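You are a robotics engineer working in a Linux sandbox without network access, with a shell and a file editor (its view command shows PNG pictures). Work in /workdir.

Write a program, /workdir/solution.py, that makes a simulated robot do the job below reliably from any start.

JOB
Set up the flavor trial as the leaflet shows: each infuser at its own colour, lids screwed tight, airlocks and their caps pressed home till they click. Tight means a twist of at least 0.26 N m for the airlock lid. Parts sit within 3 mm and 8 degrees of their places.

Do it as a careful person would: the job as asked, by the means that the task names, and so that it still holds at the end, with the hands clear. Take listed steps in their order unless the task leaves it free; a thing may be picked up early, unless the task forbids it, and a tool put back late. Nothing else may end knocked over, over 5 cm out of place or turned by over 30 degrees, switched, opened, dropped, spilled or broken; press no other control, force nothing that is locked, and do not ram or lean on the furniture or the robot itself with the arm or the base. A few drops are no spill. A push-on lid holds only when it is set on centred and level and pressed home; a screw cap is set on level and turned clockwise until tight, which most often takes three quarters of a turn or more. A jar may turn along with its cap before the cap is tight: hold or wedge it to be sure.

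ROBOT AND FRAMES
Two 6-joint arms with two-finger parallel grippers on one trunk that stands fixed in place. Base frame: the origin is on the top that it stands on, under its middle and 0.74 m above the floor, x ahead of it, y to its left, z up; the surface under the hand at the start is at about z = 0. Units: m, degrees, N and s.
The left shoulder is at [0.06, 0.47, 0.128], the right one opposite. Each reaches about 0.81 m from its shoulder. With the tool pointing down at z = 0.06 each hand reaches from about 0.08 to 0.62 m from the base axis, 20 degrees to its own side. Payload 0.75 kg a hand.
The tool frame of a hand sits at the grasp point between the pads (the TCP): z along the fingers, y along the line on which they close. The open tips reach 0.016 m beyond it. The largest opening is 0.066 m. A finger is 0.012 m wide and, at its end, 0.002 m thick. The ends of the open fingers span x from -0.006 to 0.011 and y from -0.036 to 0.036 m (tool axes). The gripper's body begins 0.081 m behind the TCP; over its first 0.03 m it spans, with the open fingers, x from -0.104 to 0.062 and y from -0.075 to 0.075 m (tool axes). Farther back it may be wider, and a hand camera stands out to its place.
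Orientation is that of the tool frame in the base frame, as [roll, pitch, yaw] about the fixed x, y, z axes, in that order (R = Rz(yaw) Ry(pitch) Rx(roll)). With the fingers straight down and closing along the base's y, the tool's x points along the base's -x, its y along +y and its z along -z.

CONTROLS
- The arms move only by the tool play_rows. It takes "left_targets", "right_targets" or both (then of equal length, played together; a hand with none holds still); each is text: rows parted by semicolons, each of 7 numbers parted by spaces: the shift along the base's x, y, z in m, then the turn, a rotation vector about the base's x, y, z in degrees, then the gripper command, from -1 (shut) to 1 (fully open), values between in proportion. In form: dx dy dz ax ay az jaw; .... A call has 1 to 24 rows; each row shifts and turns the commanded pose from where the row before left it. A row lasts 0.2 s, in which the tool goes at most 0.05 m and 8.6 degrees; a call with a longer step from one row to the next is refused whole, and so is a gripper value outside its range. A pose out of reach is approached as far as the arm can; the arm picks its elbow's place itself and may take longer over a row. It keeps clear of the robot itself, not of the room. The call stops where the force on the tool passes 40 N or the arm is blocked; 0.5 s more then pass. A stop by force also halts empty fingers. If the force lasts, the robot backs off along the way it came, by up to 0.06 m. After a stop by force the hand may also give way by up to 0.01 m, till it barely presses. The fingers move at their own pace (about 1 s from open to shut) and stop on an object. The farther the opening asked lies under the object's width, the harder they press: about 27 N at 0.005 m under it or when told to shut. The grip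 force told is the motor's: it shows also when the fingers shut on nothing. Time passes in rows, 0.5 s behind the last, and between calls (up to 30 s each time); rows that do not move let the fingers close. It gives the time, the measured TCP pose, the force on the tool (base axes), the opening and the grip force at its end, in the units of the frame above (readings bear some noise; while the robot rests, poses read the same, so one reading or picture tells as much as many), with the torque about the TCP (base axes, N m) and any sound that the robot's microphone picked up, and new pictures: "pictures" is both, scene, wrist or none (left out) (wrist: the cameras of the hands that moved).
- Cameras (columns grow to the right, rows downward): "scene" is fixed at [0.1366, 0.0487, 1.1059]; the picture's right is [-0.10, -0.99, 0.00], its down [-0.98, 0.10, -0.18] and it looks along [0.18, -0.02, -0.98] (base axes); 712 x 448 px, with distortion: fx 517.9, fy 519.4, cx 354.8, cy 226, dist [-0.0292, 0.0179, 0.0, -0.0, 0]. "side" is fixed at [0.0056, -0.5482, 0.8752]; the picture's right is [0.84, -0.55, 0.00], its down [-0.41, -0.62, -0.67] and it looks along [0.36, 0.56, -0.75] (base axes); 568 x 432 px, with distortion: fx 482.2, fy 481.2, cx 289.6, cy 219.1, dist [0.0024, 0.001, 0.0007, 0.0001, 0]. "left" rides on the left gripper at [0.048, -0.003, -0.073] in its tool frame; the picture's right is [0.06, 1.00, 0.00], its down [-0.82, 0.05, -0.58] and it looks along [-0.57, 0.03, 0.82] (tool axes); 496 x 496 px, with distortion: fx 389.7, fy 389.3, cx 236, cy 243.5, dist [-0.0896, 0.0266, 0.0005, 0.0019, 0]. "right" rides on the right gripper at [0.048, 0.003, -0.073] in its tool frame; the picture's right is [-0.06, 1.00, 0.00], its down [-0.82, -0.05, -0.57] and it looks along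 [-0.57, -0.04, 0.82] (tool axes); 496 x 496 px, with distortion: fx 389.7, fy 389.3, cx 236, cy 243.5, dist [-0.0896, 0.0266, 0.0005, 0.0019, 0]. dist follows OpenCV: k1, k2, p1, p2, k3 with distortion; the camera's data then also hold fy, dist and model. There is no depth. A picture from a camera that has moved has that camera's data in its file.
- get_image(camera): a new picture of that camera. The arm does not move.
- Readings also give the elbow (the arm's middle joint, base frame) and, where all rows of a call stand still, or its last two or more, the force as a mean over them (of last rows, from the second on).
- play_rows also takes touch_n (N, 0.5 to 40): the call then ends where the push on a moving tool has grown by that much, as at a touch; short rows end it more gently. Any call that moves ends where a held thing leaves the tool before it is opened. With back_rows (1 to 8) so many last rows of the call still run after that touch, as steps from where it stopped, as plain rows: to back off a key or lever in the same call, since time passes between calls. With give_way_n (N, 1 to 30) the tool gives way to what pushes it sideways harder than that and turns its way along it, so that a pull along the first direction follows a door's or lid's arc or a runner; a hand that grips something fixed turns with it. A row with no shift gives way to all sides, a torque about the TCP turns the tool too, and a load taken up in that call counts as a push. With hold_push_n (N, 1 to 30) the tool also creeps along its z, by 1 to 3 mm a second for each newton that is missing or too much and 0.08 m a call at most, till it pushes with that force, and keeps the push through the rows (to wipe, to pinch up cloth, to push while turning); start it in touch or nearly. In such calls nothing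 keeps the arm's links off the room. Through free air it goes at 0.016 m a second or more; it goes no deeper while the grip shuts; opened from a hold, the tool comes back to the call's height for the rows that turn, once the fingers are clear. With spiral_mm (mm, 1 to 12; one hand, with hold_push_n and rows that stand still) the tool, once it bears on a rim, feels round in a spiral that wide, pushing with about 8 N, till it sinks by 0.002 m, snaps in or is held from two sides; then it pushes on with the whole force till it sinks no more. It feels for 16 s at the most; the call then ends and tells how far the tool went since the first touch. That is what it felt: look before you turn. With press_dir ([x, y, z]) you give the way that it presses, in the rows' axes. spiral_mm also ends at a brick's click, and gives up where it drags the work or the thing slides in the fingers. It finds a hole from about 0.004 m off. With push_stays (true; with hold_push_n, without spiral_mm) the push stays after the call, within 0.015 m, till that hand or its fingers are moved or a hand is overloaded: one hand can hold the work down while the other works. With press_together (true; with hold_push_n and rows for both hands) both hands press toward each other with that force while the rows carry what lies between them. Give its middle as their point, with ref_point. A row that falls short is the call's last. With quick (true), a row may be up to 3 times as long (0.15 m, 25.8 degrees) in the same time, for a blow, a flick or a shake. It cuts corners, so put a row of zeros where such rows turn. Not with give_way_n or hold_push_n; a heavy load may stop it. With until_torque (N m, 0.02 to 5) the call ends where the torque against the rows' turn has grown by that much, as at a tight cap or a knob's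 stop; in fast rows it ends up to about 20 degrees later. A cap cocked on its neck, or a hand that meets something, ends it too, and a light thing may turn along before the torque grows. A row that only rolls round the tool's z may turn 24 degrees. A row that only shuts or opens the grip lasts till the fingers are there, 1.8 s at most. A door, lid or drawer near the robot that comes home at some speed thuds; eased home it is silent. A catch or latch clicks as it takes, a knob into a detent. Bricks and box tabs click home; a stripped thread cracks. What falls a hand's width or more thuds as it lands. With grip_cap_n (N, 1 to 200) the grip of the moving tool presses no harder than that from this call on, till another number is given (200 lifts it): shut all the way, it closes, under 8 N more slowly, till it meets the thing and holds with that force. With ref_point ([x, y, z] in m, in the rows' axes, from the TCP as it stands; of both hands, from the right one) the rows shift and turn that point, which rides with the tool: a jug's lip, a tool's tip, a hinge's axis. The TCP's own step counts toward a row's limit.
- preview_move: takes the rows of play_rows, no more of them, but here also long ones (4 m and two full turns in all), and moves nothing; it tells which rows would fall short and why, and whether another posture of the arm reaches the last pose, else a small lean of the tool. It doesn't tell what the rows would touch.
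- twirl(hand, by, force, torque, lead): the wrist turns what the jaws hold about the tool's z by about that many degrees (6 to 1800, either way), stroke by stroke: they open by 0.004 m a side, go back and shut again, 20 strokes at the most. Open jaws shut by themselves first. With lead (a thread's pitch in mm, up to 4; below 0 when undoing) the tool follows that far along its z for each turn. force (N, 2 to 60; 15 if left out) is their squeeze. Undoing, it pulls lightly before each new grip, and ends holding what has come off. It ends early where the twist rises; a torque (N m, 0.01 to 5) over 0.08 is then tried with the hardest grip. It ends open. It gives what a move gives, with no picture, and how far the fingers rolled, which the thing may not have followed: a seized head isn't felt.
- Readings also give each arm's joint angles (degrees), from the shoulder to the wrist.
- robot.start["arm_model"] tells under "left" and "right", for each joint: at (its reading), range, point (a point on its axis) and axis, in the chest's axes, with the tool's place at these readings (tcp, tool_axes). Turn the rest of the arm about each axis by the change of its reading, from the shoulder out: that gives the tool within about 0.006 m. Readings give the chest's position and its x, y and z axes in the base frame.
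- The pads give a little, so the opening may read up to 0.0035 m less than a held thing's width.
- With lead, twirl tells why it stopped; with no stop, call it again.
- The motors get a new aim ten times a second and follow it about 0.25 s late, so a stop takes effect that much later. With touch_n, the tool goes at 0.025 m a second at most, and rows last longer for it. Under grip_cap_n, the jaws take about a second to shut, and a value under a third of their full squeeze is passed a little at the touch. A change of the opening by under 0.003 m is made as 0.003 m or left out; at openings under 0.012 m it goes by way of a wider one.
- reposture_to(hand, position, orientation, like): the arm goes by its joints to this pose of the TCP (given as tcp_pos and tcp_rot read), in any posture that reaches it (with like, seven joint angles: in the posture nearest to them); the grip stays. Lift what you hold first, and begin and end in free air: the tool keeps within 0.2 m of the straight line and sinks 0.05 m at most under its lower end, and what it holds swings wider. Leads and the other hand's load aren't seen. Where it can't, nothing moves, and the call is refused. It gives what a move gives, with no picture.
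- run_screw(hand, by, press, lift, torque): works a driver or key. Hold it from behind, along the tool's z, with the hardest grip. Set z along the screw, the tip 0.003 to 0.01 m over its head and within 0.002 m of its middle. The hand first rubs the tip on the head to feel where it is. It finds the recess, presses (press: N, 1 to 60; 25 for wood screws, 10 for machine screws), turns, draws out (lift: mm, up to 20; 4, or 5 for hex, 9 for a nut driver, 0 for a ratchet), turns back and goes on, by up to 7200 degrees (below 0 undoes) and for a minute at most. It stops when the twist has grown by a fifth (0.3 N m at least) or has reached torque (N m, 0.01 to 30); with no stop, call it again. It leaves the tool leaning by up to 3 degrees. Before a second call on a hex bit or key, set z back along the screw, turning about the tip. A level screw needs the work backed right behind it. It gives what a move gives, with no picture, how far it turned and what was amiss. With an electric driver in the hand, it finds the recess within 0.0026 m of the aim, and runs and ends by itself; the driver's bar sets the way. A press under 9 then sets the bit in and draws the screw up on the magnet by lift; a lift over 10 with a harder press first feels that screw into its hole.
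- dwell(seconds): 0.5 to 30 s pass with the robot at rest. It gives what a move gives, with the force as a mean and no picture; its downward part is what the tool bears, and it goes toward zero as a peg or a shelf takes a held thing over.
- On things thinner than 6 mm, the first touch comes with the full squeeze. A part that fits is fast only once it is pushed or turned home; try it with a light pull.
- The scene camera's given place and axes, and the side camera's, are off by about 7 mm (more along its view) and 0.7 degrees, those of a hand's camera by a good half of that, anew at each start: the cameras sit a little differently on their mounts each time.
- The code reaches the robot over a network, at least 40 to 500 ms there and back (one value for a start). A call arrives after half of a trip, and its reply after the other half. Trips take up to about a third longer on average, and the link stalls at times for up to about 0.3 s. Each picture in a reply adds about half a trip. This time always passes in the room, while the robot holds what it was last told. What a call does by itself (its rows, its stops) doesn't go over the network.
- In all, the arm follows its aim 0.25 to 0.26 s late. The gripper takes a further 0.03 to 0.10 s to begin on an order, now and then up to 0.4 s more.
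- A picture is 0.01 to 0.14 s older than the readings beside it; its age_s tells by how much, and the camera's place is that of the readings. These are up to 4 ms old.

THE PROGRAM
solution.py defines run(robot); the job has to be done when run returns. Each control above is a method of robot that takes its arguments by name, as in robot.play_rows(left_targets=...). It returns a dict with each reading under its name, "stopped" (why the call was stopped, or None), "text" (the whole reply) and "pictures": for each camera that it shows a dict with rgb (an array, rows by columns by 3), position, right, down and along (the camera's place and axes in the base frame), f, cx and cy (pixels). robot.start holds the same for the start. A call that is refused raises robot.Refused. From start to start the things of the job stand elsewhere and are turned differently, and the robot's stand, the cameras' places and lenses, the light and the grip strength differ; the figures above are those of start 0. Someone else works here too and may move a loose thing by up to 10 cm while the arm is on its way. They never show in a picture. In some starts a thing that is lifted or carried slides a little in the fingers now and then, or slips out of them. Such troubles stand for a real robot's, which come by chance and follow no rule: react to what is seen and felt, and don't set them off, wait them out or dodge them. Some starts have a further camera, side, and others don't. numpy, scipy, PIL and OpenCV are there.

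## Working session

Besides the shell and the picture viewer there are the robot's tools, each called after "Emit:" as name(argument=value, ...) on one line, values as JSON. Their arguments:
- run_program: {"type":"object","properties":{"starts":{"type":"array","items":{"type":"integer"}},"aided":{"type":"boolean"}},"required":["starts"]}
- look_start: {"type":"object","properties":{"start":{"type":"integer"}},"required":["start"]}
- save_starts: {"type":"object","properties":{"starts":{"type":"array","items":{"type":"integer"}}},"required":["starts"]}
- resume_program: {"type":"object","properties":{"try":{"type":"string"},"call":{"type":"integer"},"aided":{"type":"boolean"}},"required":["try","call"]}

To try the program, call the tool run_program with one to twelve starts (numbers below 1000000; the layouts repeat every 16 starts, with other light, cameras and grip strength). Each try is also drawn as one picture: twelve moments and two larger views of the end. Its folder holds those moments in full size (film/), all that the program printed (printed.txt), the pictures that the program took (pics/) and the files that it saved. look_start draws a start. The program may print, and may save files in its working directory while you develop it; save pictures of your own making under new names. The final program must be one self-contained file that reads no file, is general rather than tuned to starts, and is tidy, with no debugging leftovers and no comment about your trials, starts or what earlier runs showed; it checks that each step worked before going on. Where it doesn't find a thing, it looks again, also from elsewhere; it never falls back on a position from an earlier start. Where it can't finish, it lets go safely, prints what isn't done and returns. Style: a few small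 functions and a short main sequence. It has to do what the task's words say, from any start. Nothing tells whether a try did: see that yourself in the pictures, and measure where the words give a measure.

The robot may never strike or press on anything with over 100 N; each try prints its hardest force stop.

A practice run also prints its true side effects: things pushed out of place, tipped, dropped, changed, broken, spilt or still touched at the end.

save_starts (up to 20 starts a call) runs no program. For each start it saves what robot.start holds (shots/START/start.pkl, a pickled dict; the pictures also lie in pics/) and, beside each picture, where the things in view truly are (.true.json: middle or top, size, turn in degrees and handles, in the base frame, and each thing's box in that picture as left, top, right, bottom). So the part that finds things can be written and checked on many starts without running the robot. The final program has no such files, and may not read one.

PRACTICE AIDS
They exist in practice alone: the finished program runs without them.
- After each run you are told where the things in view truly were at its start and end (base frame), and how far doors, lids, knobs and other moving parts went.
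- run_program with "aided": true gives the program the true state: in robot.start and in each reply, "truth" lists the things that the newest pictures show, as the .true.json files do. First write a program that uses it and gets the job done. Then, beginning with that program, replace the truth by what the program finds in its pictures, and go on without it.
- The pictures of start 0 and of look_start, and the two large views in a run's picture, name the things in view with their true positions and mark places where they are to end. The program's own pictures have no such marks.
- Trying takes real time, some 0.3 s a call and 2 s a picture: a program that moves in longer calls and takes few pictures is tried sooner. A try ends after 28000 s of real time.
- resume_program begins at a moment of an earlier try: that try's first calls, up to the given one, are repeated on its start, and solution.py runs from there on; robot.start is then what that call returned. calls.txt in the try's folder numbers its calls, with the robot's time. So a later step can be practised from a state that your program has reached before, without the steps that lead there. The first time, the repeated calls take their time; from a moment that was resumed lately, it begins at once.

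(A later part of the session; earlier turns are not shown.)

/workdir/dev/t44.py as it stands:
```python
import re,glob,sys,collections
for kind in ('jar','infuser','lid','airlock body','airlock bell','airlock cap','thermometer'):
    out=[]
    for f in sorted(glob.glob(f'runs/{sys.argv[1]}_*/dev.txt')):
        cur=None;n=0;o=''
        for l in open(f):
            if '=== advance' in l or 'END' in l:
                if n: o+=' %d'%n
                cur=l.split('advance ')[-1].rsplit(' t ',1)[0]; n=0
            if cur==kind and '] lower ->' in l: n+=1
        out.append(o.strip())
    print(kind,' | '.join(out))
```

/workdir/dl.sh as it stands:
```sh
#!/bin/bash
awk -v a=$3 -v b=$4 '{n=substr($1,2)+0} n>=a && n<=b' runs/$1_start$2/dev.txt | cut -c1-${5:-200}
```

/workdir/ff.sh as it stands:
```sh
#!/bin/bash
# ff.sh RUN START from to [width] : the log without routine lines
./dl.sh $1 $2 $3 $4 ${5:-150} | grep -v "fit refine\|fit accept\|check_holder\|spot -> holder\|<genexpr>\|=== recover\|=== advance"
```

Emit:
run_program(starts=[256,260,261,262,263,264,266,269,257,267,268,271], aided=true)

```text
start 256: the program ran to its end; ended at 1573 s after 1029 calls; force stops 0; side effects: none; picture: runs/061_start256/film.png
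truly, at the start (base frame, m): jar holder middle [0.33, 0.04, 0.017], turned -90.0 degrees; trial jar middle [0.13, 0.026, 0.048], turned -160.0 degrees; ginger infuser middle [0.456, 0.291, 0.024], turned 6.0 degrees; airlock bell middle [0.479, -0.149, 0.019], turned 89.0 degrees; trial jar middle [0.384, 0.421, 0.048], turned -169.0 degrees; berry infuser middle [0.279, 0.444, 0.024], turned 23.0 degrees; airlock bell middle [0.524, -0.013, 0.019], turned 76.0 degrees; trial jar middle [0.489, 0.406, 0.048], turned -41.0 degrees; mint infuser middle [0.343, 0.323, 0.024], turned -74.0 degrees; airlock bell middle [0.093, -0.085, 0.019], turned 157.0 degrees; stick thermometer middle [0.455, -0.05, 0.067], turned -90.0 degrees; airlock lid middle [0.233, -0.248, 0.011], turned 132.0 degrees; airlock body middle [0.407, 0.162, 0.018], turned -156.0 degrees; airlock cap middle [0.235, 0.197, 0.006], turned 169.0 degrees; airlock lid middle [0.337, -0.193, 0.011], turned -29.0 degrees; airlock body middle [0.484, 0.2, 0.018], turned 142.0 degrees
truly, at the end (base frame, m): jar holder middle [0.329, 0.04, 0.017], turned -90.0 degrees; trial jar middle [0.332, -0.032, 0.056], turned -150.0 degrees; ginger infuser middle [0.333, 0.158, 0.083], turned -111.0 degrees; airlock bell middle [0.332, -0.033, 0.154], turned 100.0 degrees; trial jar middle [0.332, 0.158, 0.056], turned 80.0 degrees; berry infuser middle [0.333, 0.063, 0.083], turned -90.0 degrees; airlock bell middle [0.33, 0.158, 0.154], turned 60.0 degrees; trial jar middle [0.332, 0.063, 0.056], turned -153.0 degrees; mint infuser middle [0.333, -0.032, 0.083], turned -39.0 degrees; airlock bell middle [0.33, 0.063, 0.154], turned -28.0 degrees; stick thermometer middle [0.332, -0.099, 0.072], turned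 -89.0 degrees; airlock lid middle [0.332, -0.032, 0.103], turned 58.0 degrees; airlock body middle [0.332, 0.063, 0.136], turned 150.0 degrees; airlock cap middle [0.332, 0.158, 0.173], turned 169.0 degrees; airlock lid middle [0.332, 0.063, 0.103], turned 33.0 degrees; airlock body middle [0.332, 0.158, 0.136], turned -115.0 degrees
Trying again: the hand has met something
The flavor trial is set up.

start 260: the program ran to its end; ended at 1826 s after 1189 calls; force stops 0; side effects: none; picture: runs/061_start260/film.png
truly, at the start (base frame, m): jar holder middle [0.361, 0.053, 0.017], turned -85.0 degrees; trial jar middle [0.124, -0.035, 0.048], turned 73.0 degrees; ginger infuser middle [0.538, 0.287, 0.024], turned 89.0 degrees; airlock bell middle [0.209, -0.098, 0.019], turned -151.0 degrees; trial jar middle [0.299, 0.294, 0.048], turned 162.0 degrees; berry infuser middle [0.196, 0.317, 0.024], turned -60.0 degrees; airlock bell middle [0.125, -0.253, 0.019], turned -154.0 degrees; trial jar middle [0.127, 0.122, 0.048], turned 58.0 degrees; mint infuser middle [0.414, 0.287, 0.024], turned 7.0 degrees; airlock bell middle [0.172, -0.164, 0.019], turned 46.0 degrees; stick thermometer middle [0.455, -0.05, 0.067], turned -90.0 degrees; airlock lid middle [0.267, -0.17, 0.011], turned -94.0 degrees; airlock body middle [0.267, 0.414, 0.018], turned -79.0 degrees; airlock cap middle [0.219, 0.128, 0.006], turned 114.0 degrees; airlock lid middle [0.356, -0.209, 0.011], turned -103.0 degrees; airlock body middle [0.534, -0.072, 0.018], turned 155.0 degrees
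truly, at the end (base frame, m): jar holder middle [0.359, 0.052, 0.017], turned -85.0 degrees; trial jar middle [0.369, -0.019, 0.056], turned 87.0 degrees; ginger infuser middle [0.354, 0.17, 0.083], turned -14.0 degrees; airlock bell middle [0.353, 0.169, 0.154], turned -147.0 degrees; trial jar middle [0.353, 0.17, 0.056], turned 56.0 degrees; berry infuser middle [0.362, 0.075, 0.083], turned -69.0 degrees; airlock bell middle [0.367, -0.018, 0.154], turned -33.0 degrees; trial jar middle [0.361, 0.075, 0.056], turned -29.0 degrees; mint infuser middle [0.369, -0.018, 0.082], turned -14.0 degrees; airlock bell middle [0.359, 0.076, 0.154], turned 120.0 degrees; stick thermometer middle [0.374, -0.086, 0.072], turned -91.0 degrees; airlock lid middle [0.353, 0.17, 0.103], turned -24.0 degrees; airlock body middle [0.353, 0.17, 0.136], turned 8.0 degrees; airlock cap middle [0.353, 0.17, 0.173], turned 122.0 degrees; airlock lid middle [0.369, -0.019, 0.103], turned -11.0 degrees; airlock body middle [0.369, -0.019, 0.136], turned 137.0 degrees
Trying again: the hand has met something
Trying again: the airlock cap sits askew
The flavor trial is set up.

start 261: the program ran to its end; ended at 1557 s after 1043 calls; force stops 0; side effects: none; picture: runs/061_start261/film.png
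truly, at the start (base frame, m): jar holder middle [0.325, 0.024, 0.017], turned -95.0 degrees; trial jar middle [0.281, 0.271, 0.048], turned 16.0 degrees; ginger infuser middle [0.51, 0.405, 0.024], turned -179.0 degrees; airlock bell middle [0.582, -0.334, 0.019], turned 178.0 degrees; trial jar middle [0.064, 0.26, 0.048], turned -54.0 degrees; berry infuser middle [0.175, 0.33, 0.024], turned -79.0 degrees; airlock bell middle [0.289, -0.35, 0.019], turned -145.0 degrees; trial jar middle [0.172, 0.245, 0.048], turned -89.0 degrees; mint infuser middle [0.49, 0.281, 0.024], turned 171.0 degrees; airlock bell middle [0.44, -0.107, 0.019], turned -106.0 degrees; stick thermometer middle [0.42, -0.047, 0.067], turned -94.0 degrees; airlock lid middle [0.281, -0.204, 0.011], turned -94.0 degrees; airlock body middle [0.512, 0.009, 0.018], turned 40.0 degrees; airlock cap middle [0.221, 0.11, 0.006], turned 167.0 degrees; airlock lid middle [0.365, -0.192, 0.011], turned -86.0 degrees; airlock body middle [0.533, 0.186, 0.018], turned -136.0 degrees
truly, at the end (base frame, m): jar holder middle [0.324, 0.023, 0.017], turned -95.0 degrees; trial jar middle [0.338, 0.141, 0.056], turned -99.0 degrees; ginger infuser middle [0.338, 0.141, 0.082], turned 65.0 degrees; airlock bell middle [0.33, 0.044, 0.154], turned -102.0 degrees; trial jar middle [0.33, 0.046, 0.056], turned -155.0 degrees; berry infuser middle [0.33, 0.046, 0.083], turned -117.0 degrees; airlock bell middle [0.322, -0.049, 0.154], turned 122.0 degrees; trial jar middle [0.321, -0.049, 0.056], turned -7.0 degrees; mint infuser middle [0.321, -0.049, 0.083], turned 155.0 degrees; airlock bell middle [0.339, 0.141, 0.154], turned 86.0 degrees; stick thermometer middle [0.315, -0.115, 0.072], turned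 -144.0 degrees; airlock lid middle [0.33, 0.046, 0.103], turned -22.0 degrees; airlock body middle [0.33, 0.046, 0.136], turned 51.0 degrees; airlock cap middle [0.338, 0.141, 0.173], turned 166.0 degrees; airlock lid middle [0.338, 0.141, 0.103], turned 85.0 degrees; airlock body middle [0.338, 0.141, 0.136], turned -149.0 degrees
Trying again: a part slipped out of the left hand
The flavor trial is set up.

start 262: the program ran to its end; ended at 1458 s after 959 calls; force stops 0; side effects: none; picture: runs/061_start262/film.png
truly, at the start (base frame, m): jar holder middle [0.37, 0.013, 0.017], turned -90.0 degrees; trial jar middle [0.127, 0.222, 0.048], turned 154.0 degrees; ginger infuser middle [0.495, 0.329, 0.024], turned 55.0 degrees; airlock bell middle [0.28, -0.12, 0.019], turned -124.0 degrees; trial jar middle [0.264, 0.468, 0.048], turned 89.0 degrees; berry infuser middle [0.234, 0.286, 0.024], turned -51.0 degrees; airlock bell middle [0.452, -0.275, 0.019], turned -162.0 degrees; trial jar middle [0.502, 0.214, 0.048], turned -93.0 degrees; mint infuser middle [0.392, 0.299, 0.024], turned -39.0 degrees; airlock bell middle [0.4, -0.247, 0.019], turned 143.0 degrees; stick thermometer middle [0.473, -0.073, 0.067], turned -97.0 degrees; airlock lid middle [0.171, -0.154, 0.011], turned -153.0 degrees; airlock body middle [0.315, 0.238, 0.018], turned -6.0 degrees; airlock cap middle [0.258, 0.155, 0.006], turned -83.0 degrees; airlock lid middle [0.276, -0.238, 0.011], turned -179.0 degrees; airlock body middle [0.49, -0.206, 0.018], turned -63.0 degrees
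truly, at the end (base frame, m): jar holder middle [0.369, 0.013, 0.017], turned -91.0 degrees; trial jar middle [0.374, 0.036, 0.056], turned 31.0 degrees; ginger infuser middle [0.375, 0.131, 0.083], turned -43.0 degrees; airlock bell middle [0.373, 0.13, 0.154], turned 141.0 degrees; trial jar middle [0.374, 0.131, 0.056], turned -3.0 degrees; berry infuser middle [0.374, 0.037, 0.083], turned -53.0 degrees; airlock bell middle [0.37, -0.06, 0.154], turned 70.0 degrees; trial jar middle [0.372, -0.059, 0.056], turned 29.0 degrees; mint infuser middle [0.372, -0.059, 0.082], turned 9.0 degrees; airlock bell middle [0.372, 0.036, 0.154], turned -26.0 degrees; stick thermometer middle [0.372, -0.126, 0.072], turned -96.0 degrees; airlock lid middle [0.374, 0.036, 0.103], turned -100.0 degrees; airlock body middle [0.374, 0.131, 0.136], turned 28.0 degrees; airlock cap middle [0.374, 0.131, 0.173], turned -83.0 degrees; airlock lid middle [0.372, -0.059, 0.103], turned 4.0 degrees; airlock body middle [0.372, -0.059, 0.136], turned 149.0 degrees
The flavor trial is set up.

start 263: the program ran to its end; ended at 1994 s after 1221 calls; force stops 0; side effects: none; picture: runs/061_start263/film.png
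truly, at the start (base frame, m): jar holder middle [0.335, 0.007, 0.017], turned -90.0 degrees; trial jar middle [0.076, 0.213, 0.048], turned -156.0 degrees; ginger infuser middle [0.483, 0.378, 0.024], turned 29.0 degrees; airlock bell middle [0.465, -0.34, 0.019], turned -33.0 degrees; trial jar middle [0.227, 0.419, 0.048], turned 15.0 degrees; berry infuser middle [0.138, 0.306, 0.024], turned -101.0 degrees; airlock bell middle [0.412, -0.284, 0.019], turned -67.0 degrees; trial jar middle [0.48, 0.156, 0.048], turned -66.0 degrees; mint infuser middle [0.268, 0.33, 0.024], turned 93.0 degrees; airlock bell middle [0.154, -0.116, 0.019], turned -102.0 degrees; stick thermometer middle [0.473, -0.107, 0.067], turned -89.0 degrees; airlock lid middle [0.204, -0.222, 0.011], turned -111.0 degrees; airlock body middle [0.418, -0.029, 0.026], turned 25.0 degrees; airlock cap middle [0.238, 0.262, 0.006], turned 163.0 degrees; airlock lid middle [0.34, -0.24, 0.011], turned 48.0 degrees; airlock body middle [0.368, 0.278, 0.018], turned -144.0 degrees
truly, at the end (base frame, m): jar holder middle [0.332, 0.005, 0.017], turned -91.0 degrees; trial jar middle [0.337, 0.029, 0.056], turned 113.0 degrees; ginger infuser middle [0.338, 0.123, 0.083], turned -96.0 degrees; airlock bell middle [0.334, -0.067, 0.154], turned -32.0 degrees; trial jar middle [0.337, 0.123, 0.056], turned -118.0 degrees; berry infuser middle [0.336, 0.029, 0.083], turned -72.0 degrees; airlock bell middle [0.336, 0.029, 0.154], turned 111.0 degrees; trial jar middle [0.335, -0.066, 0.056], turned 179.0 degrees; mint infuser middle [0.336, -0.067, 0.082], turned 133.0 degrees; airlock bell middle [0.337, 0.121, 0.154], turned -90.0 degrees; stick thermometer middle [0.335, -0.133, 0.072],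 turned -58.0 degrees; airlock lid middle [0.337, 0.029, 0.103], turned -28.0 degrees; airlock body middle [0.335, -0.066, 0.136], turned 123.0 degrees; airlock cap middle [0.337, 0.123, 0.173], turned 166.0 degrees; airlock lid middle [0.335, -0.066, 0.103], turned 127.0 degrees; airlock body middle [0.337, 0.123, 0.136], turned -173.0 degrees
Trying again: a part slipped out of the left hand
Trying again: the lid is not where it was
Trying again: the airlock body is not where it was
Trying again: the airlock body is not where it was
Trying again: the airlock body is not where it was
Trying again: the airlock body is not where it was
Trying again: the airlock body is not where it was
Trying again: the airlock body is not where it was
Trying again: the airlock body is not where it was
Trying again: the airlock body is not where it was
Trying again: the airlock body is out of reach
Trying again: the airlock body is not where it was
The flavor trial is set up.

start 264: the program ran to its end; ended at 1457 s after 943 calls; force stops 0; side effects: none; picture: runs/061_start264/film.png
truly, at the start (base frame, m): jar holder middle [0.32, 0.016, 0.017], turned -91.0 degrees; trial jar middle [0.36, 0.405, 0.048], turned -80.0 degrees; ginger infuser middle [0.504, 0.378, 0.024], turned -116.0 degrees; airlock bell middle [0.115, -0.104, 0.019], turned 174.0 degrees; trial jar middle [0.596, 0.239, 0.048], turned -110.0 degrees; berry infuser middle [0.269, 0.269, 0.024], turned 80.0 degrees; airlock bell middle [0.465, -0.159, 0.019], turned 108.0 degrees; trial jar middle [0.113, 0.28, 0.048], turned -108.0 degrees; mint infuser middle [0.391, 0.295, 0.024], turned 65.0 degrees; airlock bell middle [0.518, 0.095, 0.019], turned 99.0 degrees; stick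 thermometer middle [0.45, -0.062, 0.067], turned -77.0 degrees; airlock lid middle [0.201, -0.196, 0.011], turned -3.0 degrees; airlock body middle [0.511, 0.162, 0.018], turned 24.0 degrees; airlock cap middle [0.1, 0.064, 0.006], turned 164.0 degrees; airlock lid middle [0.286, -0.258, 0.011], turned -90.0 degrees; airlock body middle [0.48, 0.221, 0.018], turned 66.0 degrees
truly, at the end (base frame, m): jar holder middle [0.318, 0.015, 0.017], turned -91.0 degrees; trial jar middle [0.325, 0.132, 0.056], turned 176.0 degrees; ginger infuser middle [0.325, 0.132, 0.083], turned 134.0 degrees; airlock bell middle [0.323, 0.037, 0.154], turned -178.0 degrees; trial jar middle [0.321, -0.057, 0.056], turned 121.0 degrees; berry infuser middle [0.323, 0.038, 0.082], turned -14.0 degrees; airlock bell middle [0.319, -0.056, 0.154], turned -43.0 degrees; trial jar middle [0.323, 0.038, 0.056], turned 149.0 degrees; mint infuser middle [0.32, -0.057, 0.083], turned 86.0 degrees; airlock bell middle [0.324, 0.133, 0.154], turned 103.0 degrees; stick thermometer middle [0.319, -0.124, 0.072], turned -75.0 degrees; airlock lid middle [0.325, 0.132, 0.103], turned 72.0 degrees; airlock body middle [0.321, -0.057, 0.136], turned 134.0 degrees; airlock cap middle [0.323, 0.038, 0.173], turned -74.0 degrees; airlock lid middle [0.323, 0.038, 0.103], turned -18.0 degrees; airlock body middle [0.325, 0.132, 0.136], turned 77.0 degrees
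The flavor trial is set up.

start 266: the program ran to its end; ended at 1955 s after 1057 calls; force stops 0; side effects: none; picture: runs/061_start266/film.png
truly, at the start (base frame, m): jar holder middle [0.359, 0.054, 0.017], turned -95.0 degrees; trial jar middle [0.138, 0.222, 0.048], turned -179.0 degrees; ginger infuser middle [0.496, 0.319, 0.024], turned -126.0 degrees; airlock bell middle [0.059, -0.136, 0.019], turned 97.0 degrees; trial jar middle [0.583, 0.243, 0.048], turned -53.0 degrees; berry infuser middle [0.242, 0.306, 0.024], turned -81.0 degrees; airlock bell middle [0.148, -0.295, 0.019], turned -78.0 degrees; trial jar middle [0.395, 0.336, 0.048], turned -30.0 degrees; mint infuser middle [0.343, 0.461, 0.024], turned -98.0 degrees; airlock bell middle [0.354, -0.302, 0.019], turned -6.0 degrees; stick thermometer middle [0.48, -0.018, 0.067], turned -89.0 degrees; airlock lid middle [0.252, -0.219, 0.011], turned 149.0 degrees; airlock body middle [0.521, -0.109, 0.018], turned 176.0 degrees; airlock cap middle [0.147, 0.072, 0.006], turned 10.0 degrees; airlock lid middle [0.344, -0.208, 0.011], turned -99.0 degrees; airlock body middle [0.431, -0.18, 0.018], turned 166.0 degrees
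truly, at the end (base frame, m): jar holder middle [0.357, 0.051, 0.017], turned -95.0 degrees; trial jar middle [0.354, -0.02, 0.056], turned -100.0 degrees; ginger infuser middle [0.372, 0.168, 0.083], turned 137.0 degrees; airlock bell middle [0.371, 0.167, 0.154], turned 98.0 degrees; trial jar middle [0.363, 0.074, 0.056], turned -98.0 degrees; airlock bell middle [0.362, 0.073, 0.154], turned 168.0 degrees; trial jar middle [0.372, 0.168, 0.056], turned -127.0 degrees; mint infuser middle [0.355, -0.019, 0.082], turned -176.0 degrees; airlock bell middle [0.352, -0.021, 0.154], turned -4.0 degrees; stick thermometer middle [0.348, -0.088, 0.072], turned -90.0 degrees; airlock lid middle [0.354, -0.02, 0.103], turned -112.0 degrees; airlock body middle [0.363, 0.074, 0.136], turned -143.0 degrees; airlock cap middle [0.363, 0.074, 0.173], turned 146.0 degrees; airlock lid middle [0.372, 0.168, 0.103], turned 95.0 degrees; airlock body middle [0.354, -0.02, 0.136], turned 168.0 degrees; airlock cap middle [0.372, 0.168, 0.173], turned -152.0 degrees
Trying again: the jar is not where it was
The flavor trial is set up.

start 269: the program ran to its end; ended at 1614 s after 1088 calls; force stops 0; side effects: none; picture: runs/061_start269/film.png
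truly, at the start (base frame, m): jar holder middle [0.356, 0.0, 0.017], turned -89.0 degrees; trial jar middle [0.182, 0.176, 0.048], turned -23.0 degrees; ginger infuser middle [0.584, 0.287, 0.024], turned 57.0 degrees; airlock bell middle [0.23, -0.206, 0.019], turned -86.0 degrees; trial jar middle [0.243, -0.087, 0.048], turned 104.0 degrees; berry infuser middle [0.26, 0.296, 0.024], turned 88.0 degrees; airlock bell middle [0.452, -0.348, 0.019], turned -50.0 degrees; trial jar middle [0.521, 0.183, 0.048], turned 6.0 degrees; mint infuser middle [0.351, 0.237, 0.024], turned 171.0 degrees; airlock bell middle [0.341, -0.341, 0.019], turned 31.0 degrees; stick thermometer middle [0.455, -0.1, 0.067], turned -90.0 degrees; airlock lid middle [0.093, -0.22, 0.011], turned 82.0 degrees; airlock body middle [0.507, -0.16, 0.018], turned 125.0 degrees; airlock cap middle [0.254, 0.054, 0.006], turned -72.0 degrees; airlock lid middle [0.348, -0.266, 0.011], turned -165.0 degrees; airlock body middle [0.527, 0.063, 0.018], turned -131.0 degrees
truly, at the end (base frame, m): jar holder middle [0.355, -0.001, 0.017], turned -89.0 degrees; trial jar middle [0.359, 0.021, 0.056], turned -125.0 degrees; ginger infuser middle [0.358, 0.117, 0.083], turned -54.0 degrees; airlock bell middle [0.356, 0.116, 0.154], turned -88.0 degrees; trial jar middle [0.36, -0.073, 0.056], turned 138.0 degrees; berry infuser middle [0.359, 0.022, 0.083], turned 92.0 degrees; airlock bell middle [0.358, -0.072, 0.154], turned 107.0 degrees; trial jar middle [0.357, 0.117, 0.056], turned -110.0 degrees; mint infuser middle [0.359, -0.072, 0.082], turned -177.0 degrees; airlock bell middle [0.357, 0.023, 0.154], turned -90.0 degrees; stick thermometer middle [0.361, -0.14, 0.072], turned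 -90.0 degrees; airlock lid middle [0.357, 0.117, 0.103], turned -6.0 degrees; airlock body middle [0.36, -0.073, 0.136], turned -124.0 degrees; airlock cap middle [0.357, 0.117, 0.173], turned -71.0 degrees; airlock lid middle [0.36, -0.073, 0.103], turned -69.0 degrees; airlock body middle [0.359, 0.021, 0.136], turned -169.0 degrees
The flavor trial is set up.

start 257: the program ran to its end; ended at 1983 s after 1127 calls; force stops 0; side effects: none; picture: runs/061_start257/film.png
truly, at the start (base frame, m): jar holder middle [0.315, -0.015, 0.017], turned -86.0 degrees; trial jar middle [0.149, 0.249, 0.048], turned -17.0 degrees; ginger infuser middle [0.465, 0.281, 0.024], turned -133.0 degrees; airlock bell middle [0.337, -0.379, 0.019], turned -133.0 degrees; trial jar middle [0.286, 0.253, 0.048], turned 98.0 degrees; berry infuser middle [0.188, 0.358, 0.024], turned -174.0 degrees; airlock bell middle [0.279, -0.304, 0.019], turned -22.0 degrees; trial jar middle [0.384, 0.24, 0.048], turned -78.0 degrees; mint infuser middle [0.287, 0.351, 0.024], turned -90.0 degrees; airlock bell middle [0.45, -0.264, 0.019], turned -107.0 degrees; stick thermometer middle [0.405, -0.1, 0.067], turned -90.0 degrees; airlock lid middle [0.178, -0.232, 0.011], turned 15.0 degrees; airlock body middle [0.476, 0.148, 0.018], turned -61.0 degrees; airlock cap middle [0.112, 0.1, 0.006], turned 139.0 degrees; airlock lid middle [0.305, -0.238, 0.011], turned -90.0 degrees; airlock body middle [0.488, -0.069, 0.018], turned -17.0 degrees
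truly, at the end (base frame, m): jar holder middle [0.312, -0.017, 0.017], turned -86.0 degrees; trial jar middle [0.314, 0.007, 0.056], turned -121.0 degrees; airlock bell middle [0.319, -0.088, 0.154], turned -130.0 degrees; trial jar middle [0.309, 0.102, 0.056], turned 3.0 degrees; berry infuser middle [0.314, 0.006, 0.083], turned 163.0 degrees; airlock bell middle [0.316, 0.008, 0.154], turned -158.0 degrees; trial jar middle [0.32, -0.088, 0.056], turned -54.0 degrees; mint infuser middle [0.32, -0.088, 0.083], turned -142.0 degrees; airlock bell middle [0.307, 0.101, 0.154], turned 68.0 degrees; stick thermometer middle [0.325, -0.155, 0.072], turned -90.0 degrees; airlock lid middle [0.314, 0.007, 0.103], turned -157.0 degrees; airlock body middle [0.309, 0.102, 0.136], turned 38.0 degrees; airlock cap middle [0.309, 0.102, 0.173], turned 140.0 degrees; airlock lid middle [0.32, -0.088, 0.103], turned -9.0 degrees; airlock body middle [0.314, 0.007, 0.136], turned 176.0 degrees; airlock cap middle [0.314, 0.007, 0.173], turned -81.0 degrees
The flavor trial is set up.

start 267: the program ran to its end; ended at 1442 s after 958 calls; force stops 0; side effects: none; picture: runs/061_start267/film.png
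truly, at the start (base frame, m): jar holder middle [0.28, -0.01, 0.017], turned -90.0 degrees; trial jar middle [0.189, -0.09, 0.048], turned -112.0 degrees; ginger infuser middle [0.523, 0.257, 0.024], turned -47.0 degrees; airlock bell middle [0.178, -0.182, 0.019], turned -142.0 degrees; trial jar middle [0.371, 0.31, 0.048], turned -4.0 degrees; berry infuser middle [0.139, 0.33, 0.024], turned 22.0 degrees; airlock bell middle [0.355, -0.137, 0.019], turned 59.0 degrees; trial jar middle [0.385, 0.194, 0.048], turned -32.0 degrees; mint infuser middle [0.294, 0.24, 0.024], turned -154.0 degrees; airlock bell middle [0.469, -0.086, 0.019], turned -45.0 degrees; stick thermometer middle [0.405, -0.1, 0.067], turned -90.0 degrees; airlock lid middle [0.075, -0.164, 0.011], turned 87.0 degrees; airlock body middle [0.362, 0.03, 0.018], turned 162.0 degrees; airlock cap middle [0.136, 0.121, 0.006], turned -71.0 degrees; airlock lid middle [0.17, -0.262, 0.011], turned 118.0 degrees; airlock body middle [0.464, 0.109, 0.018], turned -151.0 degrees
truly, at the end (base frame, m): jar holder middle [0.279, -0.011, 0.017], turned -90.0 degrees; trial jar middle [0.282, -0.083, 0.056], turned 152.0 degrees; airlock bell middle [0.282, -0.084, 0.154], turned -137.0 degrees; trial jar middle [0.283, 0.106, 0.056], turned -93.0 degrees; berry infuser middle [0.282, 0.012, 0.083], turned 30.0 degrees; airlock bell middle [0.283, 0.011, 0.154], turned 56.0 degrees; trial jar middle [0.283, 0.012, 0.056], turned -121.0 degrees; mint infuser middle [0.282, -0.084, 0.082], turned -158.0 degrees; airlock bell middle [0.283, 0.108, 0.154], turned -46.0 degrees; stick thermometer middle [0.282, -0.15, 0.072], turned -79.0 degrees; airlock lid middle [0.283, 0.106, 0.103], turned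 173.0 degrees; airlock body middle [0.283, 0.106, 0.136], turned 46.0 degrees; airlock cap middle [0.283, 0.106, 0.173], turned -68.0 degrees; airlock lid middle [0.283, 0.012, 0.103], turned -38.0 degrees; airlock body middle [0.283, 0.012, 0.136], turned 121.0 degrees; airlock cap middle [0.283, 0.012, 0.173], turned 120.0 degrees
The flavor trial is set up.

start 268: the program ran to its end; ended at 1669 s after 1007 calls; force stops 0; side effects: none; picture: runs/061_start268/film.png
truly, at the start (base frame, m): jar holder middle [0.291, -0.011, 0.017], turned -90.0 degrees; trial jar middle [0.111, 0.317, 0.048], turned 90.0 degrees; ginger infuser middle [0.371, 0.258, 0.024], turned -18.0 degrees; airlock bell middle [0.192, -0.193, 0.019], turned -38.0 degrees; trial jar middle [0.098, 0.193, 0.048], turned -2.0 degrees; berry infuser middle [0.234, 0.373, 0.024], turned -11.0 degrees; airlock bell middle [0.09, -0.271, 0.019], turned -167.0 degrees; trial jar middle [0.185, 0.224, 0.048], turned -102.0 degrees; mint infuser middle [0.386, 0.388, 0.024], turned -152.0 degrees; airlock bell middle [0.201, -0.367, 0.019], turned -73.0 degrees; stick thermometer middle [0.389, -0.045, 0.067], turned -91.0 degrees; airlock lid middle [0.055, -0.134, 0.011], turned 95.0 degrees; airlock body middle [0.476, 0.134, 0.018], turned -13.0 degrees; airlock cap middle [0.105, 0.006, 0.006], turned 6.0 degrees; airlock lid middle [0.31, -0.263, 0.011], turned -109.0 degrees; airlock body middle [0.475, 0.248, 0.018], turned -124.0 degrees
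truly, at the end (base frame, m): jar holder middle [0.279, 0.003, 0.017], turned -89.0 degrees; trial jar middle [0.281, 0.122, 0.056], turned -2.0 degrees; ginger infuser middle [0.281, 0.121, 0.083], turned -111.0 degrees; airlock bell middle [0.281, 0.122, 0.154], turned 63.0 degrees; trial jar middle [0.283, -0.068, 0.056], turned 4.0 degrees; berry infuser middle [0.282, 0.026, 0.083], turned -51.0 degrees; airlock bell middle [0.28, 0.026, 0.154], turned -46.0 degrees; trial jar middle [0.282, 0.026, 0.056], turned 173.0 degrees; mint infuser middle [0.283, -0.068, 0.083], turned -179.0 degrees; airlock bell middle [0.281, -0.068, 0.154], turned 40.0 degrees; stick thermometer middle [0.284, -0.136, 0.072], turned -131.0 degrees; airlock lid middle [0.281, 0.122, 0.103], turned 178.0 degrees; airlock body middle [0.282, 0.026, 0.136], turned -174.0 degrees; airlock cap middle [0.282, 0.026, 0.173], turned 115.0 degrees; airlock lid middle [0.283, -0.068, 0.103], turned -26.0 degrees; airlock body middle [0.281, 0.122, 0.136], turned 9.0 degrees
Trying again: the jar is not where it was
Trying again: the jar is not seen in the fingers
Trying again: the jar is not where it was
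Trying again: the jar is not where it was
The flavor trial is set up.

start 271: the program ran to its end; ended at 1428 s after 1007 calls; force stops 0; side effects: none; picture: runs/061_start271/film.png
truly, at the start (base frame, m): jar holder middle [0.268, -0.022, 0.017], turned -92.0 degrees; trial jar middle [0.272, 0.34, 0.048], turned -156.0 degrees; ginger infuser middle [0.391, 0.349, 0.024], turned -97.0 degrees; airlock bell middle [0.346, -0.046, 0.019], turned -67.0 degrees; trial jar middle [0.548, 0.278, 0.048], turned 148.0 degrees; berry infuser middle [0.163, 0.237, 0.024], turned -20.0 degrees; airlock bell middle [0.354, -0.166, 0.019], turned 173.0 degrees; trial jar middle [0.372, 0.202, 0.048], turned -80.0 degrees; mint infuser middle [0.294, 0.205, 0.024], turned 171.0 degrees; airlock bell middle [0.025, -0.25, 0.019], turned 52.0 degrees; stick thermometer middle [0.405, -0.1, 0.067], turned -90.0 degrees; airlock lid middle [0.195, -0.234, 0.011], turned -92.0 degrees; airlock body middle [0.496, 0.025, 0.018], turned -151.0 degrees; airlock cap middle [0.153, 0.072, 0.006], turned -59.0 degrees; airlock lid middle [0.306, -0.295, 0.011], turned 127.0 degrees; airlock body middle [0.356, 0.081, 0.018], turned -161.0 degrees
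truly, at the end (base frame, m): jar holder middle [0.266, -0.025, 0.017], turned -93.0 degrees; trial jar middle [0.275, 0.092, 0.056], turned 118.0 degrees; ginger infuser middle [0.276, 0.092, 0.083], turned -176.0 degrees; trial jar middle [0.271, -0.002, 0.056], turned 60.0 degrees; berry infuser middle [0.271, -0.001, 0.083], turned -105.0 degrees; airlock bell middle [0.269, -0.001, 0.154], turned 173.0 degrees; trial jar middle [0.266, -0.097, 0.056], turned -42.0 degrees; mint infuser middle [0.266, -0.097, 0.082], turned 156.0 degrees; airlock bell middle [0.265, -0.098, 0.154], turned 52.0 degrees; stick thermometer middle [0.263, -0.164, 0.072], turned -72.0 degrees; airlock lid middle [0.271, -0.002, 0.103], turned 115.0 degrees; airlock body middle [0.266, -0.097, 0.136], turned 73.0 degrees; airlock cap middle [0.275, 0.092, 0.173], turned -61.0 degrees; airlock lid middle [0.266, -0.097, 0.103], turned -148.0 degrees; airlock body middle [0.271, -0.002, 0.136], turned -152.0 degrees; airlock cap middle [0.271, -0.002, 0.173], turned -61.0 degrees
The flavor trial is set up.
```

```bash
cd /workdir && grep "MISHAP" runs/061_start*/dev.txt | cut -c1-140; grep -c "\] set_down" runs/061_start*/dev.txt runs/060_start*/dev.txt | sed 's/runs.//;s/.dev.txt//' | tr '\n' ' '; python3 dev/t44.py 061
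```

```text
runs/061_start256/dev.txt:[710] !!! MISHAP the hand has met something
runs/061_start260/dev.txt:[777] !!! MISHAP the hand has met something
runs/061_start260/dev.txt:[981] !!! MISHAP the airlock cap sits askew
runs/061_start261/dev.txt:[666] !!! MISHAP a part slipped out of the left hand
runs/061_start263/dev.txt:[141] !!! MISHAP a part slipped out of the left hand
runs/061_start263/dev.txt:[566] !!! MISHAP the lid is not where it was
runs/061_start263/dev.txt:[691] !!! MISHAP the airlock body is not where it was
runs/061_start263/dev.txt:[704] !!! MISHAP the airlock body is not where it was
runs/061_start263/dev.txt:[768] !!! MISHAP the airlock body is not where it was
runs/061_start263/dev.txt:[781] !!! MISHAP the airlock body is not where it was
runs/061_start263/dev.txt:[794] !!! MISHAP the airlock body is not where it was
runs/061_start263/dev.txt:[807] !!! MISHAP the airlock body is not where it was
runs/061_start263/dev.txt:[820] !!! MISHAP the airlock body is not where it was
runs/061_start263/dev.txt:[833] !!! MISHAP the airlock body is not where it was
runs/061_start263/dev.txt:[900] !!! MISHAP the airlock body is out of reach
runs/061_start263/dev.txt:[913] !!! MISHAP the airlock body is not where it was
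runs/061_start266/dev.txt:[78] !!! MISHAP the jar is not where it was
runs/061_start268/dev.txt:[143] !!! MISHAP the jar is not where it was
runs/061_start268/dev.txt:[168] !!! MISHAP the jar is not seen in the fingers
runs/061_start268/dev.txt:[186] !!! MISHAP the jar is not where it was
runs/061_start268/dev.txt:[210] !!! MISHAP the jar is not where it was
061_start256:1 061_start257:1 061_start260:3 061_start261:4 061_start262:1 061_start263:3 061_start264:1 061_start266:3 061_start267:1 061_start268:1 061_start269:2 061_start271:0 060_start240:0 060_start241:1 060_start242:1 060_start243:1 060_start244:2 060_start245:1 060_start246:0 060_start247:1 060_start248:1 060_start249:0 060_start250:2 060_start305:1 jar 2 1 2 | 2 2 9 | 1 1 2 | 1 1 1 | 1 1 1 | 1 5 1 | 1 1 1 | 1 1 1 | 1 1 1 | 1 1 1 | 2 1 2 | 3 2 3
infuser 1 1 1 | 1 1 1 | 1 1 1 | 1 1 1 | 1 1 1 | 1 1 1 | 1 1 1 | 1 1 1 | 1 1 1 | 1 1 1 | 1 1 2 | 1 1 1
lid 1 1 1 | 1 1 1 | 2 8 1 | 1 1 1 | 1 1 1 | 1 1 1 | 1 2 1 | 1 1 1 | 1 1 1 | 1 1 1 | 1 1 1 | 1 1 2
airlock body 1 2 1 | 1 2 1 | 1 1 1 | 1 1 1 | 1 1 1 | 1 1 1 | 2 1 1 | 1 1 1 | 1 1 1 | 1 1 1 | 1 1 1 | 2 1 1
airlock bell 1 1 1 | 1 1 1 | 1 1 1 | 1 1 1 | 1 1 1 | 1 1 1 | 1 1 1 | 1 1 1 | 1 1 1 | 1 1 1 | 1 1 1 | 1 1 1
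airlock cap 3 1 1 | 1 1 5 | 2 1 2 4 | 2 2 1 | 1 2 1 | 1 1 1 | 1 1 1 | 1 1 1 | 3 1 1 | 2 1 1 | 2 1 1 | 1 1 1
thermometer 1 | 1 | 1 | 1 | 1 | 1 | 1 | 2 | 1 | 1 | 1 | 1
```

```bash
cd /workdir && ./ff.sh 061 263 675 960 170 | grep -v "lower ->\|see_held\|press \|check_seat\|see_place" | head -90
```

```text
[675] twist -> 0.28 lean 4.5 q6 -151 off [ 0.8 -4.8] z 111.8 F [-6.6 10.2  5.3] Mz 0.29 w 54.9 g 29 | lid [337, 29, 103]/0 rel 42 jar -70 holder [333, 5] -91
[676] twist -> 0.28 lean 5.2 q6 -144 off [ 1.  -6.6] z 112.3 F [-5.8 10.1  6.1] Mz 0.29 w 54.9 g 28 | lid [338, 29, 103]/0 rel 49 jar -77 holder [333, 5] -91
[677] twist -> 0.32 lean 6.0 q6 -138 off [ 0.9 -7. ] z 112.4 F [-7.7 10.   5.1] Mz 0.33 w 54.9 g 28 | lid [338, 29, 103]/0 rel 55 jar -83 holder [333, 5] -91
[678] twist -> 0.55 lean 6.8 q6 -131 off [ 1.9 -7.1] z 112.3 F [-6.2 10.9  6.4] Mz 0.56 w 54.9 g 28 | lid [338, 29, 103]/0 rel 60 jar -88 holder [333, 5] -91
[679] twist -> 0.51 lean 7.5 q6 -124 off [ 3.3 -7.1] z 112.3 F [-6.  12.2  7.4] Mz 0.51 w 54.9 g 28 | lid [338, 29, 103]/0 rel 67 jar -95 holder [333, 5] -91
[680] twist -> 0.33 lean 8.2 q6 -117 off [ 4.  -8.5] z 112.6 F [-5.8 13.1  6.6] Mz 0.31 w 54.9 g 28 | lid [338, 29, 103]/0 rel 75 jar -103 holder [333, 5] -91
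[681] twist -> 0.71 lean 9.0 q6 -111 off [ 4.7 -9.5] z 112.7 F [-5.9 11.8  5. ] Mz 0.69 w 54.9 g 29 | lid [338, 29, 103]/0 rel 80 jar -108 holder [333, 5] -91
[682] twist -> 0.16 lean 0.0 q6 -98 off [-0.6 -0.1] z 110.7 F [ 6.3 -8.8  4.3] Mz 0.16 w 54.9 g 28 | lid [338, 29, 103]/0 rel 90 jar -118 holder [333, 5] -91
[686]   fit come_off_lid lid 0.67/0.96 moved [ 0.7  0.9 -0.6] tilt 0.5
[687] pick_up airlock body left slot 1 tilt -42 head -67 open 51 cost 2.4 turn True at [369.  272.6  16.1]
[691]   fit examine body 0.08/1.00 moved [ -6.1 -11.8   3.1] tilt 88.1
[691]   fit examine body 0.08/1.00 moved [-2.5  0.2 -1.4] tilt 83.6
[691] !!! MISHAP the airlock body is not where it was
[698] spot -> airlock body 0.34 [576.4 322.8]
[698] spot -> airlock body 0.26 [502.9 307.9] fallen
[701]   fit inspect body 0.45/1.00 moved [-0.4 -0.   0.6] tilt 89.9
[701] pick_up airlock body left slot 1 tilt -42 head -11 open 51 cost 3.0 turn True at [470.5 303.5  17.3]
[704]   fit examine body 0.15/1.00 moved [ 6.3 14.3 -0.7] tilt 91.2 | err [19.8 22.8 -1.4] tilt 91
[704]   fit examine body 0.13/1.00 moved [0.  3.6 4.2] tilt 99.6 | err [13.5 12.1  7.6] tilt 91
[704] !!! MISHAP the airlock body is not where it was
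[711] spot -> airlock body 0.86 [465.3 253.4]
[711] spot -> airlock body 0.73 [466.1 252.9] fallen
[714]   fit inspect body 0.45/1.00 moved [-0.  -0.  -0.2] tilt 91.1 | err [ 1.4 -6.1 -0.8] tilt 91
[714] pick_up airlock body left slot 2 tilt -42 head 139 open 51 cost 2.3 turn True at [100.  100.   17.5]
[718]   fit examine body 0.44/1.00 moved [1.  4.6 1.3] tilt 89.7 | err [-1.  -1.4  0.8] tilt 90
[722]   fit examine body 0.49/1.00 moved [-0.2  0.2  0.5] tilt 89.8 | err [-1.3 -1.2  1.2] tilt 90
[722]   fit examine body 0.38/1.00 moved [ 0.9 -0.4  0.4] tilt 90.9 | err [ 21.5 -13.7   1.7] tilt 90
[723] reach_in -> [1.3 0.  2.1] F [ 5.9 -9.3 -3.6] Mz -0.02 w 50.7 g 0
[724] pick_up -> airlock body left slot 2 tilt -42 head 140 open 51 cost 1.3 turn True at [100.7 104.8  19.2] F [ 5.1 -8.2  0.3] Mz -0.07 w 34.1 g 19 grasp off [2.  0.  4
[744] press_home airlock body slot 2
[760]    HEARD ['heard: snap']
[762] pick_up airlock body left slot 0 tilt -55 head 16 open 51 cost 4.2 turn True at [517.3 310.6  18.4]
[768]   fit examine body 0.25/1.00 moved [-1.8  1.3  1.6] tilt 89.8
[768]   fit examine body 0.25/1.00 moved [-2.   1.2 -2.3] tilt 89.8
[768] !!! MISHAP the airlock body is not where it was
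[775] spot -> airlock body 0.69 [548.6 325.3]
[775] spot -> airlock body 0.60 [474.9 299.9] fallen
[778]   fit inspect body 0.52/1.00 moved [-0.1  0.1  0.2] tilt 90.2
[778] pick_up airlock body left slot 0 tilt -55 head 18 open 51 cost 3.8 turn True at [517.3 309.8  18.5]
[781]   fit examine body 0.22/1.00 moved [1.2 3.  0.7] tilt 89.3
[781]   fit examine body 0.21/1.00 moved [-2.1  1.9 -1.7] tilt 88.2
[781] !!! MISHAP the airlock body is not where it was
[788] spot -> airlock body 0.42 [456.2 280.5]
[788] spot -> airlock body 0.27 [450.9 291.9] fallen
[791]   fit inspect body 0.49/1.00 moved [ 0.1  0.1 -0.1] tilt 92.1
[791] pick_up airlock body left slot 0 tilt -55 head 19 open 51 cost 4.3 turn True at [519.  309.9  17.6]
[794]   fit examine body 0.22/1.00 moved [0.5 3.3 0.7] tilt 91.6
[794]   fit examine body 0.22/1.00 moved [ 0.2  3.2 -3.1] tilt 91.5
[794] !!! MISHAP the airlock body is not where it was
[801] spot -> airlock body 0.32 [525.3 249.4]
[801] spot -> airlock body 0.21 [539.9 254.4] fallen
[804]   fit inspect body 0.52/1.00 moved [-0.1  0.   0.3] tilt 90.2
[804] pick_up airlock body left slot 0 tilt -55 head 18 open 51 cost 4.4 turn True at [517.6 309.8  18.1]
[807]   fit examine body 0.22/1.00 moved [1.3 2.7 0.6] tilt 89.0
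[807]   fit examine body 0.22/1.00 moved [-1.8  2.1 -2. ] tilt 89.7
[807] !!! MISHAP the airlock body is not where it was
[814] spot -> airlock body 0.29 [478.7 364.6]
[814] spot -> airlock body 0.18 [534.9 306.4] fallen
[817]   fit inspect body 0.51/1.00 moved [-0.   0.1  0.2] tilt 91.5
[817] pick_up airlock body left slot 0 tilt -55 head 19 open 51 cost 4.3 turn True at [518.3 309.6  19. ]
[820]   fit examine body 0.22/1.00 moved [-1.9  2.6  1.1] tilt 90.0
[820]   fit examine body 0.22/1.00 moved [-2.8  2.3 -2.5] tilt 89.7
[820] !!! MISHAP the airlock body is not where it was
[827] spot -> airlock body 0.27 [506.7 372.6]
[827] spot -> airlock body 0.18 [532.1 298.9] fallen
[830]   fit inspect body 0.46/1.00 moved [-0.1  0.1  0.3] tilt 90.2
[830] pick_up airlock body left slot 0 tilt -55 head 17 open 51 cost 4.3 turn True at [517.6 309.9  18.7]
[833]   fit examine body 0.24/1.00 moved [-1.9  2.   0.9] tilt 89.7
[833]   fit examine body 0.24/1.00 moved [-2.   1.9 -3. ] tilt 89.8
[833] !!! MISHAP the airlock body is not where it was
[840] spot -> airlock body 0.18 [548.6 325.3]
[840] spot -> airlock body 0.11 [546.1 251.9] fallen
[840] spot -> airlock body 0.13 [548.6 325.3]
[840] spot -> airlock body 0.02 [ 381. -544.] fallen
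[844] spot -> airlock body 0.06 [ 375. -522.]
[844] spot -> airlock body 0.05 [ 375. -534.] fallen
[847] spot -> airlock body 0.09 [309.9 482.9]
[847] spot -> airlock body 0.04 [309.  481.9] fallen
[853] spot -> airlock body 0.54 [ 557.6 -106.8]
[853] spot -> airlock body 0.51 [ 598.1 -120.8] fallen
[856]   fit inspect body 0.41/1.00 moved [-0.2  0.4  0.2] tilt 96.6
[856] pick_up airlock body left slot 0 tilt -42 head -73 open 51 cost 2.5 turn True at [458.2 289.2  18.9]
[863]   fit examine body 0.46/1.00 moved [-0.4  1.5  1.1] tilt 90.4 | err [ 0.8 -4.3  2.1] tilt 91
[867]   fit examine body 0.44/1.00 moved [-0.2  0.2  0.2] tilt 90.1 | err [ 0.6 -4.1  2.2] tilt 91
[867]   fit examine body 0.33/1.00 moved [-0.3  0.9  0.3] tilt 90.3 | err [-7.2 20.7  2.5] tilt 91
[868] reach_in -> [ 0.9 -0.2  0.6] F [-7.   1.9  4. ] Mz -0.04 w 50.4 g 0
[869] pick_up -> airlock body left slot 0 tilt -42 head -73 open 51 cost 2.0 turn True at [457.6 290.9  20.2] F [-5.6 -0.9  2.8] Mz 0.19 w 34.3 g 17 grasp off [3.3 0.  5.
[886] press_home airlock body slot 0
[898]    HEARD ['heard: snap']
[900] pick_up none
```

```bash
cd /workdir && ./ff.sh 061 268 125 260 190 | head -70
```

```text
[135] lower -> None s(0.1,-0.7,2.9) s(0.4,1.0,-0.4) s(-0.4,0.3,0.4) 36(-0.9,0.4,1.0|2) 32(-0.8,-0.1,1.0|2) 28(-0.4,0.1,0.1|2) 25(-0.7,0.1,0.9|2) 21(-0.6,-0.1,1.0|1) 18(-0.6,-0.2,0.6|2) 14(-0
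[136]   fit see_held jar 0.48/0.76 moved [0.6 0.3 0.1] tilt 0.2 | err [ 1.4 -1.3  0.7] tilt 1
[136]   fit see_held jar 0.48/0.76 moved [0.6 0.3 0.1] tilt 0.1 | err [ 1.4 -1.3  0.8] tilt 1
[140]   fit check_seat jar 0.68/1.00 moved [ 0.1  0.  -3.2] tilt 0.3 | err [ 1.4 -0.1 -2.5] tilt 0
[140]   fit check_seat jar 0.68/1.00 moved [ 0.1  0.  -7.5] tilt 0.3 | err [ 1.5 -0.1 -2.8] tilt 0
[140] pick_up jar left slot 2 tilt 12 head -80 open 66 cost 3.6 turn True at [ 98.  192.   47.8]
[143]   fit examine jar 0.02/1.00 moved [ 3.8 -3.2  1. ] tilt 0.1
[143]   fit examine jar 0.03/1.00 moved [-0.   0.3  1.3] tilt 2.5
[143] !!! MISHAP the jar is not where it was
[150] spot -> jar 0.88 [ 14. 180.]
[150] spot -> jar 0.44 [ 26.8 142.6] fallen
[154]   fit inspect jar 0.54/1.00 moved [-0.1  1.1  1.4] tilt 0.2 | err [ 3.1 -1.6  0.9] tilt 0
[154] pick_up jar left slot 2 tilt 12 head -100 open 66 cost 3.6 turn True at [ 18.1 179.4  48.9]
[157]   fit examine jar 0.52/1.00 moved [-0.5  0.1  0.3] tilt 0.5 | err [ 2.6 -1.5  1.2] tilt 0
[162]   fit examine jar 0.50/1.00 moved [ 0.4  0.2 -0.2] tilt 0.6 | err [ 3.1 -1.3  1. ] tilt 0
[163] reach_in -> [ 0.8 -2.4  0.2] F [-1.2 -1.5  3.9] Mz 0.03 w 65.9 g 0
[164] pick_up -> jar left slot 2 tilt 12 head -100 open 66 cost 2.8 turn True at [ 18.1 179.7  49. ] F [-1.8 -2.2  3.7] Mz 0.08 w 51.9 g 17 grasp off [2.3 0.  4.2]
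[168]   fit see_held jar 0.11/0.84 moved [ 2.5 -2.5  2.3] tilt 3.2 | err [ 8.8 -9.9 -4.1] tilt 60
[168]   fit see_held jar 0.13/0.83 moved [-2.3  3.9  6.8] tilt 9.7 | err [ 4.1 -3.5  0.3] tilt 60
[168] !!! MISHAP the jar is not seen in the fingers
[168] set_down jar
[172]   fit see_held jar 0.13/0.80 moved [ 0.6 -0.6  4. ] tilt 4.7 | err [ 6.1 -7.9 -3. ] tilt 58
[172]   fit see_held jar 0.13/0.86 moved [-0.8  2.6  5.2] tilt 5.5 | err [ 4.7 -4.7 -1.7] tilt 58
[182] pick_up jar left slot 2 tilt -12 head -70 open 66 cost 2.0 turn True at [160.  120.   42.8]
[186]   fit examine jar 0.11/1.00 moved [-1.9  9.9 -0.9] tilt 0.1 | err [-14.9  12.9  14.9] tilt 90
[186]   fit examine jar 0.15/1.00 moved [-2.3  9.8  2. ] tilt 8.9 | err [-15.3  12.8  21.8] tilt 90
[186] !!! MISHAP the jar is not where it was
[193] spot -> jar 0.44 [270. -58.]
[193] spot -> jar 0.42 [ 233.2 -127.4] fallen
[197]   fit inspect jar 0.30/1.00 moved [0.1 0.1 0.3] tilt 86.6
[197]   fit inspect jar 0.36/1.00 moved [ 0.1 -0.3 -0.5] tilt 35.1
[197] pick_up jar right slot 2 tilt -42 head -73 open 66 cost 3.6 turn True at [279.9 -63.5  35.5]
[204]   fit examine jar 0.37/1.00 moved [ -0.5 -12.5 -21.9] tilt 22.1
[207]   fit examine jar 0.28/0.92 moved [  0.8 -11.9   2.5] tilt 22.2
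[210]   fit examine jar 0.25/0.84 moved [ -3.9 -11.    0.6] tilt 22.1
[210]   fit examine jar 0.30/0.93 moved [ 1.3 -3.1 -1.6] tilt 12.7
[210] !!! MISHAP the jar is not where it was
[217] spot -> jar 0.22 [ 260. -144.]
[217] spot -> jar 0.44 [200.1  77.4] fallen
[221]   fit inspect jar 0.43/1.00 moved [ 0.3 -0.5  1.6] tilt 91.1 | err [1.4 0.2 1.2] tilt 90
[221] pick_up jar right slot 2 tilt -55 head 135 open 66 cost 4.9 turn True at [174.4 117.2  28.2]
[228]   fit examine jar 0.53/1.00 moved [ 1.8 -0.8 -0.2] tilt 90.2 | err [ 3.2 -0.6  1. ] tilt 90
[231]   fit examine jar 0.52/1.00 moved [ 0.4  0.  -0.1] tilt 90.3 | err [ 3.6 -0.6  0.9] tilt 90
[232] reach_in -> [-0.1  0.4  0.2] F [-2.5 -8.6  2.9] Mz 0.04 w 65.9 g 0
[233] pick_up -> jar right slot 2 tilt -55 head 135 open 66 cost 4.1 turn True at [176.6 116.4  27.9] F [-1.2 -6.3  1.4] Mz 0.10 w 52.6 g 20 grasp off [4.9 0.  4.4]
[237]   fit see_held jar 0.47/0.91 moved [0.5 0.2 1.4] tilt 0.9 | err [ 0.  -3.4 -0.8] tilt 1
[237]   fit see_held jar 0.47/0.91 moved [0.5 0.1 1.4] tilt 0.9 | err [ 0.  -3.4 -0.8] tilt 1
[237]   fit see_place holder 0.72/0.28 moved [-1.  -3.4 -0.4] tilt 0.0 | err [ 0.5 -3.1 -0.4] tilt 0
[251] lower -> None s(-0.7,0.6,1.1) s(0.3,-0.1,0.7) 36(-0.2,0.4,-0.6|4) 32(-0.7,-0.4,-0.4|4) 28(-0.2,-0.2,0.5|2) 25(-0.1,-0.3,0.8|3) 21(0.0,-0.4,0.7|3) 18(-0.3,-0.3,-0.3|3) 14(-0.0,-0.2,-1.1
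[252]   fit see_held jar 0.49/0.91 moved [-0.7 -0.6 -2.1] tilt 0.5 | err [ 0.5 -3.7 -1.5] tilt 0
[252]   fit see_held jar 0.49/0.91 moved [-0.7 -0.6 -2.1] tilt 0.5 | err [ 0.5 -3.7 -1.5] tilt 0
[256]   fit check_seat jar 0.51/1.00 moved [-0.3  1.  -2.9] tilt 1.2 | err [-0.1 -3.2 -3.5] tilt 0
[256]   fit check_seat jar 0.51/1.00 moved [-0.1  1.1 -7.2] tilt 1.2 | err [ 0.1 -3.1 -3.9] tilt 0
[256] pick_up infuser left slot 1 tilt -12 head -30 open 64 cost 1.9 turn True at [234.  376.   23.5]
```

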